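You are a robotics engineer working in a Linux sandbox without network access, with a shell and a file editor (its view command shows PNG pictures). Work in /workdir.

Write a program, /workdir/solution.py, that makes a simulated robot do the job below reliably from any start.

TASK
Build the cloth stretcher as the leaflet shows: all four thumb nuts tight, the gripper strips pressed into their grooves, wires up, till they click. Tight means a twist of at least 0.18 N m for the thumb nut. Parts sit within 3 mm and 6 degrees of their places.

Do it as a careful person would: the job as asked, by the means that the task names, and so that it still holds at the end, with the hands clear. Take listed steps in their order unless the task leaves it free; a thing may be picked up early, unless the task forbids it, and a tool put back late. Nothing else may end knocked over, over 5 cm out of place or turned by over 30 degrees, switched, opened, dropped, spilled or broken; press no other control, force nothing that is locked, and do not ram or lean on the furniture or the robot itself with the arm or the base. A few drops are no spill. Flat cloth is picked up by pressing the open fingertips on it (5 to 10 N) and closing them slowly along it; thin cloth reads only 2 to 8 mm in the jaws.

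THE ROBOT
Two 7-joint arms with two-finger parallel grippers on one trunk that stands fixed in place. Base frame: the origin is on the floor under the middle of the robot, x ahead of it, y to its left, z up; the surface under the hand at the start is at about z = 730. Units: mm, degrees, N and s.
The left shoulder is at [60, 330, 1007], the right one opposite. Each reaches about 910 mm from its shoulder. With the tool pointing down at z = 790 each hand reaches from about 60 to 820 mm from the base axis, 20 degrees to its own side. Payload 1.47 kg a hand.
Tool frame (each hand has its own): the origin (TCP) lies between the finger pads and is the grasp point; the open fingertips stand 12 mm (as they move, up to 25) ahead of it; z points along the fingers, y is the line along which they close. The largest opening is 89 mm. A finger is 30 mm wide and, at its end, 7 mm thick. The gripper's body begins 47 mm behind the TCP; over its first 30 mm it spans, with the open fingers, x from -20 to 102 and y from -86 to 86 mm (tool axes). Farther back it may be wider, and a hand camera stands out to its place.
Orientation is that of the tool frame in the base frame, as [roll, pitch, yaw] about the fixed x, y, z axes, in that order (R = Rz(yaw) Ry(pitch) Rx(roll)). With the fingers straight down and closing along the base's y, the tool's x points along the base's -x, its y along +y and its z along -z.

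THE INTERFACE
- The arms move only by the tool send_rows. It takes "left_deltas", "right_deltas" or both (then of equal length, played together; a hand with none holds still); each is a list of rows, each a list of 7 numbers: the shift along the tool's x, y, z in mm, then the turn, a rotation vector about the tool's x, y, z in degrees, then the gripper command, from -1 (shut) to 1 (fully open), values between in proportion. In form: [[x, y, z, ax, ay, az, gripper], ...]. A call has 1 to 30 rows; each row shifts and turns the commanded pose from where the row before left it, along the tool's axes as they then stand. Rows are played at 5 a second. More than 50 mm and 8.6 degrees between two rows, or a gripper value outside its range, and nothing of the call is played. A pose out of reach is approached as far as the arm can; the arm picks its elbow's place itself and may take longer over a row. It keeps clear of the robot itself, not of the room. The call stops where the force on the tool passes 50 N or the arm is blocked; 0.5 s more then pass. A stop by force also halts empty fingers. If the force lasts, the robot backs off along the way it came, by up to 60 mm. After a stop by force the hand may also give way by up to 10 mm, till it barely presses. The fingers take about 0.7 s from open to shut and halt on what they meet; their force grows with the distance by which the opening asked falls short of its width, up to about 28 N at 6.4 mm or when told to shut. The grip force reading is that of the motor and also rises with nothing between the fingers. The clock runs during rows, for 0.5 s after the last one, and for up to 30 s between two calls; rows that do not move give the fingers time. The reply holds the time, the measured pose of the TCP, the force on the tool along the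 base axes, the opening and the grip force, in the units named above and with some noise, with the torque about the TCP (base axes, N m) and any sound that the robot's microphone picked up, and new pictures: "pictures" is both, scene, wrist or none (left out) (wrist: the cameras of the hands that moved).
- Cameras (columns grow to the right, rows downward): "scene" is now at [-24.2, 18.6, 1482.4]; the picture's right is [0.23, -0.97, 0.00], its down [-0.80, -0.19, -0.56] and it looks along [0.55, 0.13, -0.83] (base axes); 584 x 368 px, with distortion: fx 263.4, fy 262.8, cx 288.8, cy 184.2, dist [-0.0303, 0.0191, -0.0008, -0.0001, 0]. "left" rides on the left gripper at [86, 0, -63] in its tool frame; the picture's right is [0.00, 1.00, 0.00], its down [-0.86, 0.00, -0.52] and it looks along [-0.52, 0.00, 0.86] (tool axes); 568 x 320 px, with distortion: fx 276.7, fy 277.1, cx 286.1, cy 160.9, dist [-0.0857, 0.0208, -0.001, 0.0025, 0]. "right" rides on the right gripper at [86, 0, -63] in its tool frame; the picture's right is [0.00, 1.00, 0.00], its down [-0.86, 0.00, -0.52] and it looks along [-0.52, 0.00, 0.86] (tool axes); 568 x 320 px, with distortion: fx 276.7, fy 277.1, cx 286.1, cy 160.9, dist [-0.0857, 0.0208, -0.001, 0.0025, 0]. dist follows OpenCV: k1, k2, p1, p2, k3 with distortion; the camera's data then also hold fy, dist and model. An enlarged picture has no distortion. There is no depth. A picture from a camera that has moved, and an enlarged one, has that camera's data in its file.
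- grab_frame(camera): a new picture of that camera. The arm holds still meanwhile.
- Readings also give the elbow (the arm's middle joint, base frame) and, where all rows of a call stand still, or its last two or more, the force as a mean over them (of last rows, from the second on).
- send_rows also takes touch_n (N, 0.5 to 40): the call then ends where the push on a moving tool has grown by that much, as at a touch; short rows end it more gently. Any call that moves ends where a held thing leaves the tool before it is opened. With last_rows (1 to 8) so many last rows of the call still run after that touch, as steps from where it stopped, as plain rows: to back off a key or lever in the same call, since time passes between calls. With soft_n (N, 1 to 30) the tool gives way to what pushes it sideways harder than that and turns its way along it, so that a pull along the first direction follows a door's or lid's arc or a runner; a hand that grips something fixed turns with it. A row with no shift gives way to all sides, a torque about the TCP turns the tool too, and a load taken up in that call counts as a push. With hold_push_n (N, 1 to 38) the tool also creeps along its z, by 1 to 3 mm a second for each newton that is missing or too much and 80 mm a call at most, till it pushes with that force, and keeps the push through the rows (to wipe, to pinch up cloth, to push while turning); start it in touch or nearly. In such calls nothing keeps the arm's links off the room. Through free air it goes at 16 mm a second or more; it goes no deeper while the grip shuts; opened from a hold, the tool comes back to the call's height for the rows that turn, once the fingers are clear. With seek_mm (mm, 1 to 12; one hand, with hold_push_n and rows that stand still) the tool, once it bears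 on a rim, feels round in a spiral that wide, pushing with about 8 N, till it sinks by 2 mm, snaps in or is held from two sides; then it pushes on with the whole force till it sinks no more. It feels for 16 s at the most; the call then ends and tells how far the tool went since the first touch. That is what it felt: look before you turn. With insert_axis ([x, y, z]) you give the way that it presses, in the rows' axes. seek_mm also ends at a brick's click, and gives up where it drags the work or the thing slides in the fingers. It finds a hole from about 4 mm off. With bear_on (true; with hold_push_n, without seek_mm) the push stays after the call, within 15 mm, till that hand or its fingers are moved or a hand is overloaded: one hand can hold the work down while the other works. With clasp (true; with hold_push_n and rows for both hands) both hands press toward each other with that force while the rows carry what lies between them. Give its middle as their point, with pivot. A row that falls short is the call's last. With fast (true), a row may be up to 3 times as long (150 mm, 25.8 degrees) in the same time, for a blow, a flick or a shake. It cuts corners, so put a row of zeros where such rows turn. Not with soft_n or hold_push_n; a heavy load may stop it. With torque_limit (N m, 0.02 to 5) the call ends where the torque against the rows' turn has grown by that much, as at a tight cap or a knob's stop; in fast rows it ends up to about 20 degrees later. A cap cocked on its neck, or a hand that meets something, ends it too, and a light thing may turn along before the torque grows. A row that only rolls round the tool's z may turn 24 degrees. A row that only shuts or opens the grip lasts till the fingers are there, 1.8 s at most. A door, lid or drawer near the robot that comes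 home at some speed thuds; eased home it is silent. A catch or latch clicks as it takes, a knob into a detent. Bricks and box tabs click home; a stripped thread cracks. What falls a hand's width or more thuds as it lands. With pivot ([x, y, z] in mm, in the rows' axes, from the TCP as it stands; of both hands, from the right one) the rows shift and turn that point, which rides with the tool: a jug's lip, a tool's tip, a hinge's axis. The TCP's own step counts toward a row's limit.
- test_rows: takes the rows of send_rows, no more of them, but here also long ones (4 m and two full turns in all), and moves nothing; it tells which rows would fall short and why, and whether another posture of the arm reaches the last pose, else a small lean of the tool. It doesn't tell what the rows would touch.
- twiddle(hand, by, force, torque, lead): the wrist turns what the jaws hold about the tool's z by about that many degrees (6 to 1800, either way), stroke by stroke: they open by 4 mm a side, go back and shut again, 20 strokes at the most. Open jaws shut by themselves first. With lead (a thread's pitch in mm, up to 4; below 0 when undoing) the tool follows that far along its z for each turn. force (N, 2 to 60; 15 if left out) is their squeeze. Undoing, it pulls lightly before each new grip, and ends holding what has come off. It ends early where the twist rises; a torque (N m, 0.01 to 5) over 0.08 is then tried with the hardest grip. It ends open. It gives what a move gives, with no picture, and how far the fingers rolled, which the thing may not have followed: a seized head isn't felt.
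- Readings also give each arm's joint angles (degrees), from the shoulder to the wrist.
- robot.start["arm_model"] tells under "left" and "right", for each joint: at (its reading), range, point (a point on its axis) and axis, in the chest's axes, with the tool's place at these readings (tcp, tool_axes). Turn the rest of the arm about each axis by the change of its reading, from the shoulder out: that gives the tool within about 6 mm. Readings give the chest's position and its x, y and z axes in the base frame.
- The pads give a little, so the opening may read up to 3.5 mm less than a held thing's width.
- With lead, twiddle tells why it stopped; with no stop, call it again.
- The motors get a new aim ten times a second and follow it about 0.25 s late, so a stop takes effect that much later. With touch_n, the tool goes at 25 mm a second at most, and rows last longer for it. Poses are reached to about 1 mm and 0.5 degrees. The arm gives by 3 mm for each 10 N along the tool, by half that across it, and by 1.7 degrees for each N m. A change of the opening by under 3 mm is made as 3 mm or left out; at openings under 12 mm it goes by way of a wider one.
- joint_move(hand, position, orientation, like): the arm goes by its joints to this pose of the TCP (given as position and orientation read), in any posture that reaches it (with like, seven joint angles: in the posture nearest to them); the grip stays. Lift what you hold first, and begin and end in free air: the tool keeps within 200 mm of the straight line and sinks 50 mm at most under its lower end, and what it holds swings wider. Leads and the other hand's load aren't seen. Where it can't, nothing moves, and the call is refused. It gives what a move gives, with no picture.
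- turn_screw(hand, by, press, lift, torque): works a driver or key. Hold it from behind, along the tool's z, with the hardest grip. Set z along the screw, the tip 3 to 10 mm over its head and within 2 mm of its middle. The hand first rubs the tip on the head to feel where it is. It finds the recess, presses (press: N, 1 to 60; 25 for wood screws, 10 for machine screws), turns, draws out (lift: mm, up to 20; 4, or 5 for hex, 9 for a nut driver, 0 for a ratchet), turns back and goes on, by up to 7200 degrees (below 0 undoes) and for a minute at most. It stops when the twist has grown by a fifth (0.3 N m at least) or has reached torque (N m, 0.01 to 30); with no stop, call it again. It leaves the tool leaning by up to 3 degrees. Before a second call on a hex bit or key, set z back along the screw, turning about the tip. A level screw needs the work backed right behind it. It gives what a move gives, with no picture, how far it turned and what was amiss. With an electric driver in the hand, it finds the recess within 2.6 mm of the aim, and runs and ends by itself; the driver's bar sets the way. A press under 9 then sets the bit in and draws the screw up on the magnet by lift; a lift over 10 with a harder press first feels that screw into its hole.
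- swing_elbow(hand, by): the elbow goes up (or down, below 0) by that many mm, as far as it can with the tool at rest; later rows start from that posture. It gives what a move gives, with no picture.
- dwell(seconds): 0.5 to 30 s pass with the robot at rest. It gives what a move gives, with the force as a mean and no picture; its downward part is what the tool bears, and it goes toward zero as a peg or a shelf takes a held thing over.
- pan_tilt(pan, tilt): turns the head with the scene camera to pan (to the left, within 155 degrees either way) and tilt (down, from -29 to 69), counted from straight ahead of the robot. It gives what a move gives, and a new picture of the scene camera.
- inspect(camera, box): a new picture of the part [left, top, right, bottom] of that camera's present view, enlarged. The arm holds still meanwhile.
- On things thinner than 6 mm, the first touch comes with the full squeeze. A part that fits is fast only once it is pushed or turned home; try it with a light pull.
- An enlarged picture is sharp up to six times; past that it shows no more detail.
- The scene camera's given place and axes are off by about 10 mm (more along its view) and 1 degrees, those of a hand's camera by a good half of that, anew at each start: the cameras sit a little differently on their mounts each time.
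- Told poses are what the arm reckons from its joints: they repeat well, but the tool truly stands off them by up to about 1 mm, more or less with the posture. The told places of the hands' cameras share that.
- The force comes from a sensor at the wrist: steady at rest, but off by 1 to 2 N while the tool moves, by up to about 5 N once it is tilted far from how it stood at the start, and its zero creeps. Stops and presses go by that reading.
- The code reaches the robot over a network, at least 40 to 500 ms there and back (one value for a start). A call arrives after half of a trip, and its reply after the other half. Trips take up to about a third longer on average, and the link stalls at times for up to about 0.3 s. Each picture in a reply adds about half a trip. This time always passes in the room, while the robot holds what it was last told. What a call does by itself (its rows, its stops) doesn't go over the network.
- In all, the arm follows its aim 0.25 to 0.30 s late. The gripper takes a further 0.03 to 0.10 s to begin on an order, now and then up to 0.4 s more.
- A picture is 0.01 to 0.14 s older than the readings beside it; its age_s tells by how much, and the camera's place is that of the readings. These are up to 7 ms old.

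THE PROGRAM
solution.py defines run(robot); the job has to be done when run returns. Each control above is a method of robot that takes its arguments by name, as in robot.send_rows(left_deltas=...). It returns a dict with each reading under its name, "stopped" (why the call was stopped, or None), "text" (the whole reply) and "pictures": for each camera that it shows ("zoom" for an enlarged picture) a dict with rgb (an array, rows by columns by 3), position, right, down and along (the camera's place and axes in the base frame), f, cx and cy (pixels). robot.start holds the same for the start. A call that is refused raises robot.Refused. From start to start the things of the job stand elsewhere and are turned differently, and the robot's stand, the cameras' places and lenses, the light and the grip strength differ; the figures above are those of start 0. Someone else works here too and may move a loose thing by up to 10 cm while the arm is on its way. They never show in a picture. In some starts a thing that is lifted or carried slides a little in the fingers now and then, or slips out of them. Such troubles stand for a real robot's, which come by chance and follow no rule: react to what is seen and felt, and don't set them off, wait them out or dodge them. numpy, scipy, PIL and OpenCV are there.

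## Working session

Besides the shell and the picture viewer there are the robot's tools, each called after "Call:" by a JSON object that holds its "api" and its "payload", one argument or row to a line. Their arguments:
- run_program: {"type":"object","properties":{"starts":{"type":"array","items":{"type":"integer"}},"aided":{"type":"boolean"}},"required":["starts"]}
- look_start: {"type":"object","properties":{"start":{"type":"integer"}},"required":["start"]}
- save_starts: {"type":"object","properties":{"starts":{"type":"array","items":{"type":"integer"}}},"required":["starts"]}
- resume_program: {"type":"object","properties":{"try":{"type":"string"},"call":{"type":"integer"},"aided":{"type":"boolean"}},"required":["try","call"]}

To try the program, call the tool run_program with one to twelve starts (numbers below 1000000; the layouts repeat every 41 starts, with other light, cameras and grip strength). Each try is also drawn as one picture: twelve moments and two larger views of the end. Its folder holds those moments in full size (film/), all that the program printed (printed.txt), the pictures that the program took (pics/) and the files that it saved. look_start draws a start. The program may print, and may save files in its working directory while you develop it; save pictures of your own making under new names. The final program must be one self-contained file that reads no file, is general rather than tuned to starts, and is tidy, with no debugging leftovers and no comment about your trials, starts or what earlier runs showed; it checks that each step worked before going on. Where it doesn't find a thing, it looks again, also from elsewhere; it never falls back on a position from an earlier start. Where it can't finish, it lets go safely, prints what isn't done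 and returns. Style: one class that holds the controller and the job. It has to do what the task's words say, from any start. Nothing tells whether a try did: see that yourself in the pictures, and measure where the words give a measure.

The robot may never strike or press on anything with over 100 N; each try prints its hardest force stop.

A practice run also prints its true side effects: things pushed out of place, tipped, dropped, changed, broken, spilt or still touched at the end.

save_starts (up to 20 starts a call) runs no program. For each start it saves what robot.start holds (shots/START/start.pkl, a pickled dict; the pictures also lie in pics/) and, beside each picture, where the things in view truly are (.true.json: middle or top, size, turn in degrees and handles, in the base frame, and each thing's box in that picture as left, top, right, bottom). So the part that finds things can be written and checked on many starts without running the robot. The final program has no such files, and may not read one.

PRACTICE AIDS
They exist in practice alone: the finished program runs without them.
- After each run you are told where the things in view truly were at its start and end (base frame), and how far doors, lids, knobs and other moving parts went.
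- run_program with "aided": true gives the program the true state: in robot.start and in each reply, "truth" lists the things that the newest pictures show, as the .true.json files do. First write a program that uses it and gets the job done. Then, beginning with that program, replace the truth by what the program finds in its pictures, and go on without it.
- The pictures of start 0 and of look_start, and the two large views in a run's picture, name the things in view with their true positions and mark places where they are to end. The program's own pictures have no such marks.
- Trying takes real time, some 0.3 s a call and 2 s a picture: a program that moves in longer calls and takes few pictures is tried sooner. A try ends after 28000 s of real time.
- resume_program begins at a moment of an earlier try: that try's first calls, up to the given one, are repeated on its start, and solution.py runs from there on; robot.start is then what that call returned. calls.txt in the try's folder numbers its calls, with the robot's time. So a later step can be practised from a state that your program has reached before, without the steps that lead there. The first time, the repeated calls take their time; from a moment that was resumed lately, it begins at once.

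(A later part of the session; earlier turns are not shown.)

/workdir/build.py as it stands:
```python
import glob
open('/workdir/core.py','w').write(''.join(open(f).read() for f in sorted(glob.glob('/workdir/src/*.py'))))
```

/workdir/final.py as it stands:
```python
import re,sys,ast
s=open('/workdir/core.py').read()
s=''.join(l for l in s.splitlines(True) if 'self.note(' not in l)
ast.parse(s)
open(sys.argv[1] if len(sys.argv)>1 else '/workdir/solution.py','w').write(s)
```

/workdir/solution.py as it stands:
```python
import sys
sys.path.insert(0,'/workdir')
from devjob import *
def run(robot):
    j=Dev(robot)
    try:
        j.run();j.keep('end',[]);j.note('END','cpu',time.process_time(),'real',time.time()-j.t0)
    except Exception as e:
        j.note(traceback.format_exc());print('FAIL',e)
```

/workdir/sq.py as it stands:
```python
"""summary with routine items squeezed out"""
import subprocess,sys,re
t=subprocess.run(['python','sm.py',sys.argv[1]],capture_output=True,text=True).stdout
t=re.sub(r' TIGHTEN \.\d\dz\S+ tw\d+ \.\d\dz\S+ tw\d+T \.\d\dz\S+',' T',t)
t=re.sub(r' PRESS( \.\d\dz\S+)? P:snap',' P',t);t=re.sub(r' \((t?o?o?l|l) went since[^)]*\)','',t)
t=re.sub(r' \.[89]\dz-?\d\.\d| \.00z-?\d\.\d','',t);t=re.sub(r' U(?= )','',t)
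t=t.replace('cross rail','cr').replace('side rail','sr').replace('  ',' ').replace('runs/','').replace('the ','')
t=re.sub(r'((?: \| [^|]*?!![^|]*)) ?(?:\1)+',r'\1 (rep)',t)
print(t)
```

```bash
cd /workdir && python sq.py 051 | cut -c1-900 | head -60
```

```text
051_start308 ASIDE brace PD | cheek: 6 p5 -0 | cheek: 12 p10 f4 13 p9 p10 f4 10 12 p9 p8 5 p0 | brace: 10 p1 | cr: 0 | cr: -0 | sr: 6 p5 7 p4 p-0 | sr: 11 p0 | nut: ASIDE nut PD !!nut is no longer where it was!! | nut: ASIDE nut PD 6 TIGHTEN tw1160 tw970 tw53T | nut: 13 p13 f7 T | nut: !!no nut lies where one was seen!! SWEEP (nut) | nut: ASIDE nut PD 5 T | nut: 6 T | strip: 4 p4 f1 P | strip: 4 p2 P | strip: 5 p5 f0 PRESS P:snap | strip: 5 p2 p3 5 p3 p5 f4 2 P END cpu 320.18 real 2580.13
051_start309 ASIDE brace PD | cheek: 13 p0 | cheek: 0 | brace: 43 p42 f18 p0 | cr: 0 | cr: 0 | sr: 1 | sr: 6 p0 | nut: 6 T | nut: 6 T | nut: 6 T | nut: ASIDE nut PD 6 T | strip: 5 p4 f1 P | strip: !!fingers met something beside strip!! | strip: 1 P | strip: 1 P | strip: 5 p5 f1 P END cpu 107.92 real 1928.19
051_start310 ASIDE brace PD | cheek: 0 | cheek: 12 p9 p8 f-1 | brace: 1 | cr: 0 | cr: 1 | sr: 6 p-1 | sr: -0 | nut: 10 p10 f3 T | nut: 11 p11 f7 T | nut: 11 p11 f6 !!nut does not sit in its place!! ASIDE nut !!nut sticks in its place!! T | nut: ASIDE nut PD 10 p11 f6 T | strip: 4 P | strip: 2 P | strip: 4 p4 f-1 P | strip: 3 p2 P END cpu 132.78 real 2064.99
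051_start311 SWEEP (strip nut) ASIDE brace PD | cheek: 6 p-1 ASIDE nut PD | cheek: 11 p10 p9 f5 p9 f4 p9 13 p8 p8 f-1 | brace: 14 p1 | cr: !!cr is no longer where it was!! | cr: -1 | cr: 25 p-0 | sr: -0 | sr: -0 | nut: 7 T | nut: 11 p6 T | nut: <656 heard: thud | stopped in row 10 (right hand): held thing> !!nut slipped out of fingers!! | nut: ASIDE nut PD ASIDE nut PD ASIDE nut <721 arm is stretched; short by 5.0 mm and 4.0 degrees)> <722 arm is stretched; short by 5.0 mm and 4.0 degrees)> <726 arm is stretched; short by 18.0 mm and 0.0 degrees)> <727 arm is stretched; short by 16.0 mm and 0.0 degrees)> !!left hand does not reach its goal!! | nut: 6 T | nut: ASIDE nut <785 arm is stretched; short by 18.0 mm and 0.0 degrees)> <786 arm is stretched; short by 15.0 mm and 0.0 degrees)> <790 arm is stretched; short by 18.0 mm and 0.0 degrees)> <791 arm is stretched; short by 15.0 mm and 0.0 
051_start312 ASIDE brace PD | cheek: 5 p6 f-2 | cheek: 12 p10 f4 p4 12 p10 f5 10 p9 0 | brace: 0 | cr: 0 | cr: 0 | sr: 0 | sr: 0 | nut: ASIDE nut PD 12 p12 f6 T | nut: 11 p11 f6 .77z5.9 T | nut: 11 p6 T | nut: ASIDE nut PD 6 T | strip: 4 p4 f1 P | strip: 6 p5 f2 .75z0.2 P | strip: <741 stopped in row 3 (right hand): held thing left tool;> !!strip slipped out of fingers!! | strip: 5 p4 p5 f1 PRESS P:snap | strip: 5 p2 P END cpu 178.96 real 2285.78
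051_start313 ASIDE brace PD | cheek: 0 | cheek: 11 p10 f0 | brace: 38 p15 p1 | cr: 0 | cr: 31 p-0 | sr: 1 | sr: 1 | nut: 7 T | nut: 10 p6 .78z6.0 T | nut: 7 T | nut: ASIDE nut PD 6 T | strip: 6 p2 P | strip: 6 p3 P | strip: 3 P | strip: ASIDE strip <686 stopped in row 4 (right hand): held thing left tool;> !!strip slipped out of fingers!! | strip: ASIDE strip PD 2 P END cpu 136.17 real 1957.23
051_start72 ASIDE brace PD | cheek: 12 p0 | cheek: 12 p0 | brace: <166 heard: thud | stopped in row 7 (left hand): held thing l> !!brace slipped out of fingers!! | brace: 15 p1 | cr: 1 | cr: 1 | sr: 15 p0 | sr: 1 | nut: 10 p6 T | nut: 13 p11 p6 T | nut: 11 p10 f6 T | nut: ASIDE nut PD 7 T | strip: 1 P | strip: 6 p5 f1 P | strip: 1 PRESS P:snap | strip: 2 P END cpu 125.13 real 1996.95
051_start74 ASIDE brace PD | cheek: 9 p0 | cheek: 1 | brace: 44 p20 p1 SLIDE [-15. -5.] | cr: !!fingers met something beside cr!! | cr: ASIDE cr !!fingers did not close well on cr!! (rep) | cr: ASIDE cr PD 0 | cr: -0 | sr: 0 | sr: 1 | nut: 7 T | nut: 7 T | nut: 11 p11 f6 T | nut: ASIDE nut PD 12 p11 f6 T | strip: 2 P | strip: 2 P | strip: 2 PRESS P:snap | strip: ASIDE strip ROLL 2 P END cpu 196.31 real 2025.19
051_start75 ASIDE brace PD | cheek: 12 p-0 | cheek: 1 | brace: 42 p37 p-0 SLIDE [-60. 35.] | cr: 1 | cr: ASIDE cr PD -0 | sr: 0 | sr: -0 | nut: 11 p11 f3 T | nut: ASIDE nut PD 6 T | nut: ASIDE nut PD 6 T | nut: ASIDE nut PD 6 T | strip: <608 stopped in row 1 (right hand): held thing left tool;> !!strip slipped out of fingers!! P | strip: 7 p4 p4 f3 4 p3 f1 PRESS P:snap | strip: ASIDE strip PD <739 stopped in row 5 (left hand): held thing left tool; > !!strip slipped out of fingers!! | strip: 4 p2 P | strip: ASIDE strip PD 1 P SLIDE [ 58.02 -27.87] END cpu 136.87 real 2198.99
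051_start77 | cheek: -0 | cheek: -0 | brace: ASIDE brace PD 0 SLIDE [-30. -20.] | cr: -0 | cr: 0 | sr: 11 p5 p5 5 p0 | sr: 9 p-0 | nut: 6 T | nut: ASIDE nut PD 6 T | nut: 6 T | nut: 5 T | strip: 7 p1 P | strip: 2 P | strip: 1 PRESS P:snap | strip: 4 p2 P END cpu 131.66 real 1821.14
051_start78 SWEEP (nut) | cheek: 6 p0 | cheek: 0 | brace: 14 p1 | cr: 24 p0 | cr: 0 | sr: !!fingers met something beside sr!! | sr: -1 | sr: 0 | nut: 10 p6 T | nut: 11 p11 f4 T | nut: 12 p7 T | nut: 6 T | strip: 2 P | strip: 6 p5 f2 P | strip: 5 p5 f1 .78z1.2 P | strip: 2 P END cpu 179.86 real 2173.78
051_start79 ASIDE brace PD | cheek: 6 p6 f-0 | cheek: 13 p9 p1 | brace: 39 p37 p2 | cr: 0 | cr: 1 | sr: 22 p10 p0 | sr: 0 | nut: ASIDE nut PD 6 T | nut: 6 .71z6.2 T | nut: !!nut is no longer where it was!! | nut: <522 heard: thud | stopped in row 7 (right hand): held thing > !!nut slipped out of fingers!! | nut: 7 T | nut: ASIDE nut PD <598 heard: thud | stopped in row 7 (right hand): held thing > !!nut slipped out of fingers!! | nut: ASIDE nut PD 11 p11 f6 T | strip: 2 P | strip: 7 p3 P | strip: 5 p2 P | strip: 2 P END cpu 163.28 real 2190.91
```

```bash
cd /workdir && python build.py && python final.py && python lint.py solution.py; wc -l solution.py; grep -n -i -E "trial|start [0-9]|earlier run|debug|note\(|open\(|import |pickle|truth|TODO" solution.py | head -40; grep -n "print(" solution.py; sed -n 1,60p solution.py
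```

```text
unused def __init__
attrs never read set()
self attrs unknown set()
2302 lines; longest 140 ; over 140: 0 over 150 0
2301 solution.py
10:import collections
11:import contextlib
12:import functools
13:import itertools
14:from types import SimpleNamespace as Record
16:import cv2
17:import numpy as np
18:from scipy.spatial.transform import Rotation
2279:                print(f'Trying again: {trouble}.')
2290:            print(f'Stopped: {trouble}.')
2295:                print(f'While leaving: {trouble}.')
2297:        print('Not done: ' + ', '.join(undone) + '.' if undone else 'The stretcher is built.')
"""Builds the cloth stretcher in the leaflet's order: cheeks, brace, cross rails, side rails, thumb nuts, gripper strips.

The cameras are first corrected on the base. Each part is found by its colour, measured by fitting its edges to
close views, taken up, watched from three sides as it goes in, and checked once it is let go. The nuts are turned
till the twist rises, the strips pressed till they click. After a slip or a misfit the table is looked over anew.

Lengths are in mm, angles in degrees, poses are 4 x 4 matrices. A part's own frame has its origin in the
middle of its underside, x along its length and z up.
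"""
import collections
import contextlib
import functools
import itertools
from types import SimpleNamespace as Record

import cv2
import numpy as np
from scipy.spatial.transform import Rotation

HANDS = ('left', 'right')
OTHER = {'left': 'right', 'right': 'left'}
SIDE = {'left': 1, 'right': -1}
UP = np.array([0., 0., 1.])
Spot = collections.namedtuple('Spot', 'pose match aloft', defaults=(1., False))
Plan = collections.namedtuple('Plan', 'hand grasp opening cost askew', defaults=(0., 0., np.eye(4)))


# ---------------------------------------------------------------- geometry

def shift(x=0., y=0., z=0.):
    pose = np.eye(4)
    pose[:3, 3] = x, y, z
    return pose


def turn(x=0., y=0., z=0.):
    pose = np.eye(4)
    pose[:3, :3] = cv2.Rodrigues(np.radians([x, y, z], dtype=float))[0]
    return pose


def frame(axes, origin):
    pose = np.eye(4)
    pose[:3, :3], pose[:3, 3] = axes, origin
    return pose


def inverse(pose):
    return frame(pose[:3, :3].T, -pose[:3, :3].T @ pose[:3, 3])


def apply(pose, points):
    return np.asarray(points, float) @ pose[:3, :3].T + pose[:3, 3]


def rotation_of(pose):
    return np.degrees(Rotation.from_matrix(pose[:3, :3]).as_rotvec())


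def heading(vector):
```

```bash
cd /workdir && sed -n '/def run_job\|def build_all\|def work/,$p' solution.py | tail -220; grep -n "#" solution.py | wc -l
```

```text
    def way_in(self, part, place, scatter=None):
        """Tool poses that take the held part into its place: the end far from the fingers first, each end aimed at its own rim.

        The aim is set off by scatter (along, and across at each end); without it, the way goes on from where the part is.
        """
        hold, half = HOLDS[part.kind], min(100, part.shape.size[0] / 2)
        first = int(part.grasp.tool[0, 3] < 0)
        drops = np.radians(hold.slope) * half * np.array([-1, 1]) * (2 * first - 1)
        rims, ends = self.rims(part.kind, place), self.ends(part, place)
        top = min(hold.depth + 6, (ends[:, 2] + drops * ramp(ends[:, 2].mean(), hold.level - 3, hold.level)).max())
        marks = top, hold.rim + .5, hold.rim - .8, hold.rim - 5, hold.rim - 8, hold.level, hold.level - 3, -2.5
        heights = np.array(sorted((z for z in marks if -2.5 <= z <= top), reverse=True))
        settled = np.clip(rims[:, 0].mean(), -.5, .5)
        along = np.interp(heights - hold.rim, (-8, -5, -.8, .5), (settled, rims[1 - first, 0], rims[1 - first, 0], rims[first, 0]))
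        along += ends[:, 0].mean() - along[0] if scatter is None else scatter[0]
        across = ends[:, 1] if scatter is None else rims[:, 1] + scatter[1:]
        yaw = np.degrees(np.diff(across)[0] / 2 / half) * (part.kind != 'nut')
        slopes = np.degrees(drops[1] / half) * ramp(heights, hold.level - 3, hold.level)
        return [self.base.pose @ place @ shift(x, across.mean(), z) @ turn(0, slope, yaw) @ inverse(part.pose)
                for x, z, slope in zip(along, heights, slopes)]

    def insert(self, hand, place):
        """Lowers the held part into its place. On a rim it feels round for the way in; failing that, it lifts and aims anew."""
        part, hold, chance = self.held[hand], HOLDS[self.held[hand].kind], np.random.default_rng(0)
        before, move = np.inf, None
        for attempt in range(24):
            if self.sight(hand, part, place).share < .45:
                raise Trouble(f'the {part.kind} does not show well in the fingers')
            if abs((inverse(part.pose) - part.grasp.tool)[0, 3]) > 25:
                raise Trouble(f'the {part.kind} has slid too far in the fingers')
            ends = self.ends(part, place)
            heights, astray = ends[:, 2], abs(ends - self.rims(part.kind, place))[:, :2].max()
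            threaded = part.kind == 'nut' and move == 'feel' and before - heights.mean() > 4
            if heights.min() < hold.depth + 2 and astray > (7 if threaded else 3.5):
                self.line(hand, shift(z=hold.depth + 10 - heights.min()) @ self.aim[hand], (4, 2))
                move = None
                continue
            if heights.max() < hold.home:
                return
            if move and (move == 'aim' or before - heights.mean() > 1.5):
                move = 'push'
            else:
                move = 'feel' if move == 'push' and heights.min() > hold.home - 1 else 'aim'
            before = heights.mean()
            if move == 'feel':
                self.send(hand, self.still(hand, 5), hold_push_n=8, seek_mm=3, insert_axis=(-self.tool(hand)[2, :3]).tolist())
            elif move == 'push':
                self.lower(hand, self.way_in(part, place), 7)
            else:
                self.line(hand, shift(z=3) @ self.aim[hand], (3, 2))
                self.lower(hand, self.way_in(part, place, min(.1 * attempt, .8) * chance.standard_normal(3).clip(-2, 2)), 4)
        self.give_up(hand, self.tool(hand), f'the {part.kind} does not go into its place')

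    def lower(self, hand, path, force):
        self.line(hand, path[0], (4, 2))
        self.send(hand, self.rows(hand, [self.aim[hand], *path[1:]], (1.6, 1)) + self.still(hand), touch_n=force)

    def add(self, kind):
        """Fetches a part, sets it in its place and checks that it stays there when let go."""
        hand = self.fetch(kind)
        part = self.held[hand]
        cost, place = self.best_place(hand, kind, part.grasp, self.obstacles())
        if cost == np.inf:
            raise Trouble(f'the {kind} reaches no place as it sits in the fingers')
        self.carry(hand, shift(z=HOLDS[kind].depth + 12) @ self.base.pose @ place)
        if kind != 'nut':
            self.watch(hand, part, place)
        self.insert(hand, place)
        part.place = place
        self.let_go(hand, 'base')
        part.pose = part.pose if kind == 'nut' else place
        self.check_seated(part, self.sight(hand, part, place))
        part.fast = kind not in SMALL

    def check_seated(self, part, sighting, slack=0.):
        """Checks that a part shows in its place, and low enough."""
        ends = self.ends(part, part.place)
        if sighting.share < .5 or ends[:, 2].max() > HOLDS[part.kind].home + slack or abs(ends[:, :2]).max() > 2.5 + slack / 2:
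            self.unseat(part)

    def unseat(self, part):
        """A part that is not in its place counts as loose again."""
        part.pose, part.carrier, part.sure = self.pose_of(part), None, False
        self.misfits.append((part.kind, part.pose[:3, 3]))
        raise Trouble(f'the {part.kind} does not sit in its place')

    # ------------------------------------------------------------ fastening

    def tighten(self, nut):
        """Turns a nut down till the twist rises, and checks that it bears on the rail. One that spins there is off its thread."""
        def around(hand, height):
            axis = (self.base.pose @ nut.place @ shift(*self.rims('nut', nut.place).mean(0)[:2], height + 3))[:3, 3]
            return shift(*axis) @ turn(z=heading(axis - self.shoulder[hand]) + 75) @ FINGERS_DOWN @ shift(z=-fingertip(width))

        width, tight, idle = nut.shape.size[1], False, 0
        hand = min(HANDS, key=lambda hand: self.strain(hand, around(hand, 24)) + apart(self.tool(hand), around(hand, 24))[0] / 500)
        for _ in range(7):
            self.check_seated(nut, self.hover(hand, around(hand, 24), width + 12, nut))
            height = self.ends(nut, nut.place)[:, 2].mean()
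            if tight and height < 2.5:
                nut.fast = True
                return
            if idle > 1:
                self.unseat(nut)
            self.reach_in(hand, around(hand, max(height, 0)), 'nut')
            reply = self.call('twiddle', hand=hand, by=1200, force=15, torque=TIGHT, lead=THREAD_PITCH)
            tight = 'rose to the torque' in (reply['stopped'] or '')
            idle += height < 1.5 and not tight
            nut.pose = nut.place @ shift(z=max(0, height - THREAD_PITCH * reply.get('fingers rolled', 0) / 360))
            self.back_off(hand, shift(z=22) @ self.aim[hand])
        raise Trouble('the nut does not get tight')

    def press_pose(self, strip, spot):
        """The best hand, and its pose in the base's frame, to press on a spot along a strip with shut fingers."""
        obstacles, options = self.obstacles([strip]), []
        for hand, (cost, pose) in itertools.product(HANDS, self.fingertip_poses(strip.place @ shift(spot, 0, 16))):
            cost += self.effort(hand, self.base.pose @ pose, 0, obstacles, 30)
            options.append((cost + apart(self.tool(hand), self.base.pose @ pose)[0] / 1000, len(options), hand, pose))
        if min(options)[0] == np.inf:
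            raise Trouble('no hand reaches the strip to press it')
        return min(options)[2:]

    def press(self, strip):
        """Presses a strip down, a little harder at each step, till it clicks. From above, its wires blur how high it lies."""
        for spot in (0, -30, 30):
            hand, pose = self.press_pose(strip, spot)
            self.check_seated(strip, self.hover(hand, shift(z=30) @ self.base.pose @ pose, 0, strip), slack=5)
            self.line(hand, shift(z=6) @ self.base.pose @ pose)
            heard = self.line(hand, shift(z=-5) @ self.base.pose @ pose, (1.6, 2), touch_n=4).get('heard', '')
            while 'snap' not in heard and self.load(hand)[2] < HARDEST_PRESS and (self.tool(hand) - self.base.pose @ pose)[2, 3] > -6:
                step = np.r_[(GIVE * self.load(hand))[:2], -2.5]
                heard = self.line(hand, shift(*step) @ self.aim[hand], (1.3, 2)).get('heard', '')
            empty = self.load(hand)[2] < 10
            heard += self.line(hand, shift(z=35) @ self.aim[hand], (6, 2)).get('heard', '')
            if 'snap' in heard:
                strip.pose, strip.fast = strip.place, True
                return
            if empty:
                break
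        self.unseat(strip)

    # ------------------------------------------------------------ the job

    def get_ready(self):
        for hand in HANDS:
            self.unwind(hand)
        self.calibrate()

    def next_step(self, kind):
        """Does the next thing that this step of the leaflet needs."""
        unfastened = [part for part in self.built() if part.kind == kind and not part.fast]
        if unfastened and kind in SMALL:
            (self.tighten if kind == 'nut' else self.press)(unfastened[0])
        elif unfastened:
            part = unfastened[0]
            stand = self.best_viewpoint(self.pose_of(part)[:3, 3], 300, self.about(UP))
            self.check_seated(part, self.hover(stand.hand, stand.pose, OPEN, part))
            part.fast = True
        else:
            self.make_room()
            if kind not in ('cheek', 'brace') and apart(self.working_pose(), self.base.pose)[0] > 1:
                self.slide_base(self.working_pose())
            self.add(kind)

    def missing(self, kind):
        return len(PLACES[kind]) - sum(part.kind == kind and part.fast for part in self.parts)

    def free_hands(self):
        """Draws both hands back and lays down what they hold."""
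        for hand in sorted(HANDS, key=lambda hand: -self.tool(hand)[2, 3]):
            part = self.held[hand]
            if part:
                self.feel(hand, self.snap(hand))
            else:
                self.set_jaws(hand, max(self.width(hand) + 8, 20))
            if self.clearance(hand, self.tool(hand), self.obstacles()) < 10:
                self.back_off(hand, shift(z=20 + (HOLDS[part.kind].depth if part else 20)) @ self.aim[hand], (5, 3))
        for hand in HANDS:
            if self.held[hand]:
                self.park(OTHER[hand])
                self.set_aside(hand)

    def persist(self, done, step, tries):
        """Repeats a step till done() holds. After a trouble it frees the hands and looks the table over."""
        shaken = False
        while not done():
            try:
                if shaken and self.mat:
                    self.free_hands()
                    self.survey()
                shaken = False
                step()
                self.dead_ends, self.vain_searches = [], 0
            except MISHAPS as trouble:
                shaken, tries = True, tries - 1
                if not tries or self.vain_searches > 3:
                    raise
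                print(f'Trying again: {trouble}.')

    def run(self):
        try:
            self.persist(lambda: self.fixtures, self.get_ready, 3)
            home = self.base.pose
            for kind in PLACES:
                for left in reversed(range(len(PLACES[kind]))):
                    self.persist(lambda: self.missing(kind) <= left, lambda: self.next_step(kind), 10)
            self.persist(lambda: apart(self.base.pose, home)[0] < 40, lambda: self.slide_base(home), 2)
        except MISHAPS as trouble:
            print(f'Stopped: {trouble}.')
        for leave in (self.free_hands, *[lambda hand=hand: self.park(hand) for hand in HANDS]):
            try:
                leave()
            except MISHAPS as trouble:
                print(f'While leaving: {trouble}.')
        undone = [f'{self.missing(kind)} x {kind}' for kind in PLACES if self.missing(kind)]
        print('Not done: ' + ', '.join(undone) + '.' if undone else 'The stretcher is built.')


def run(robot):
    StretcherJob(robot).run()
20
```

```bash
cd /workdir && cp solution.py fin_v3.py
```

```text
(no output)
```

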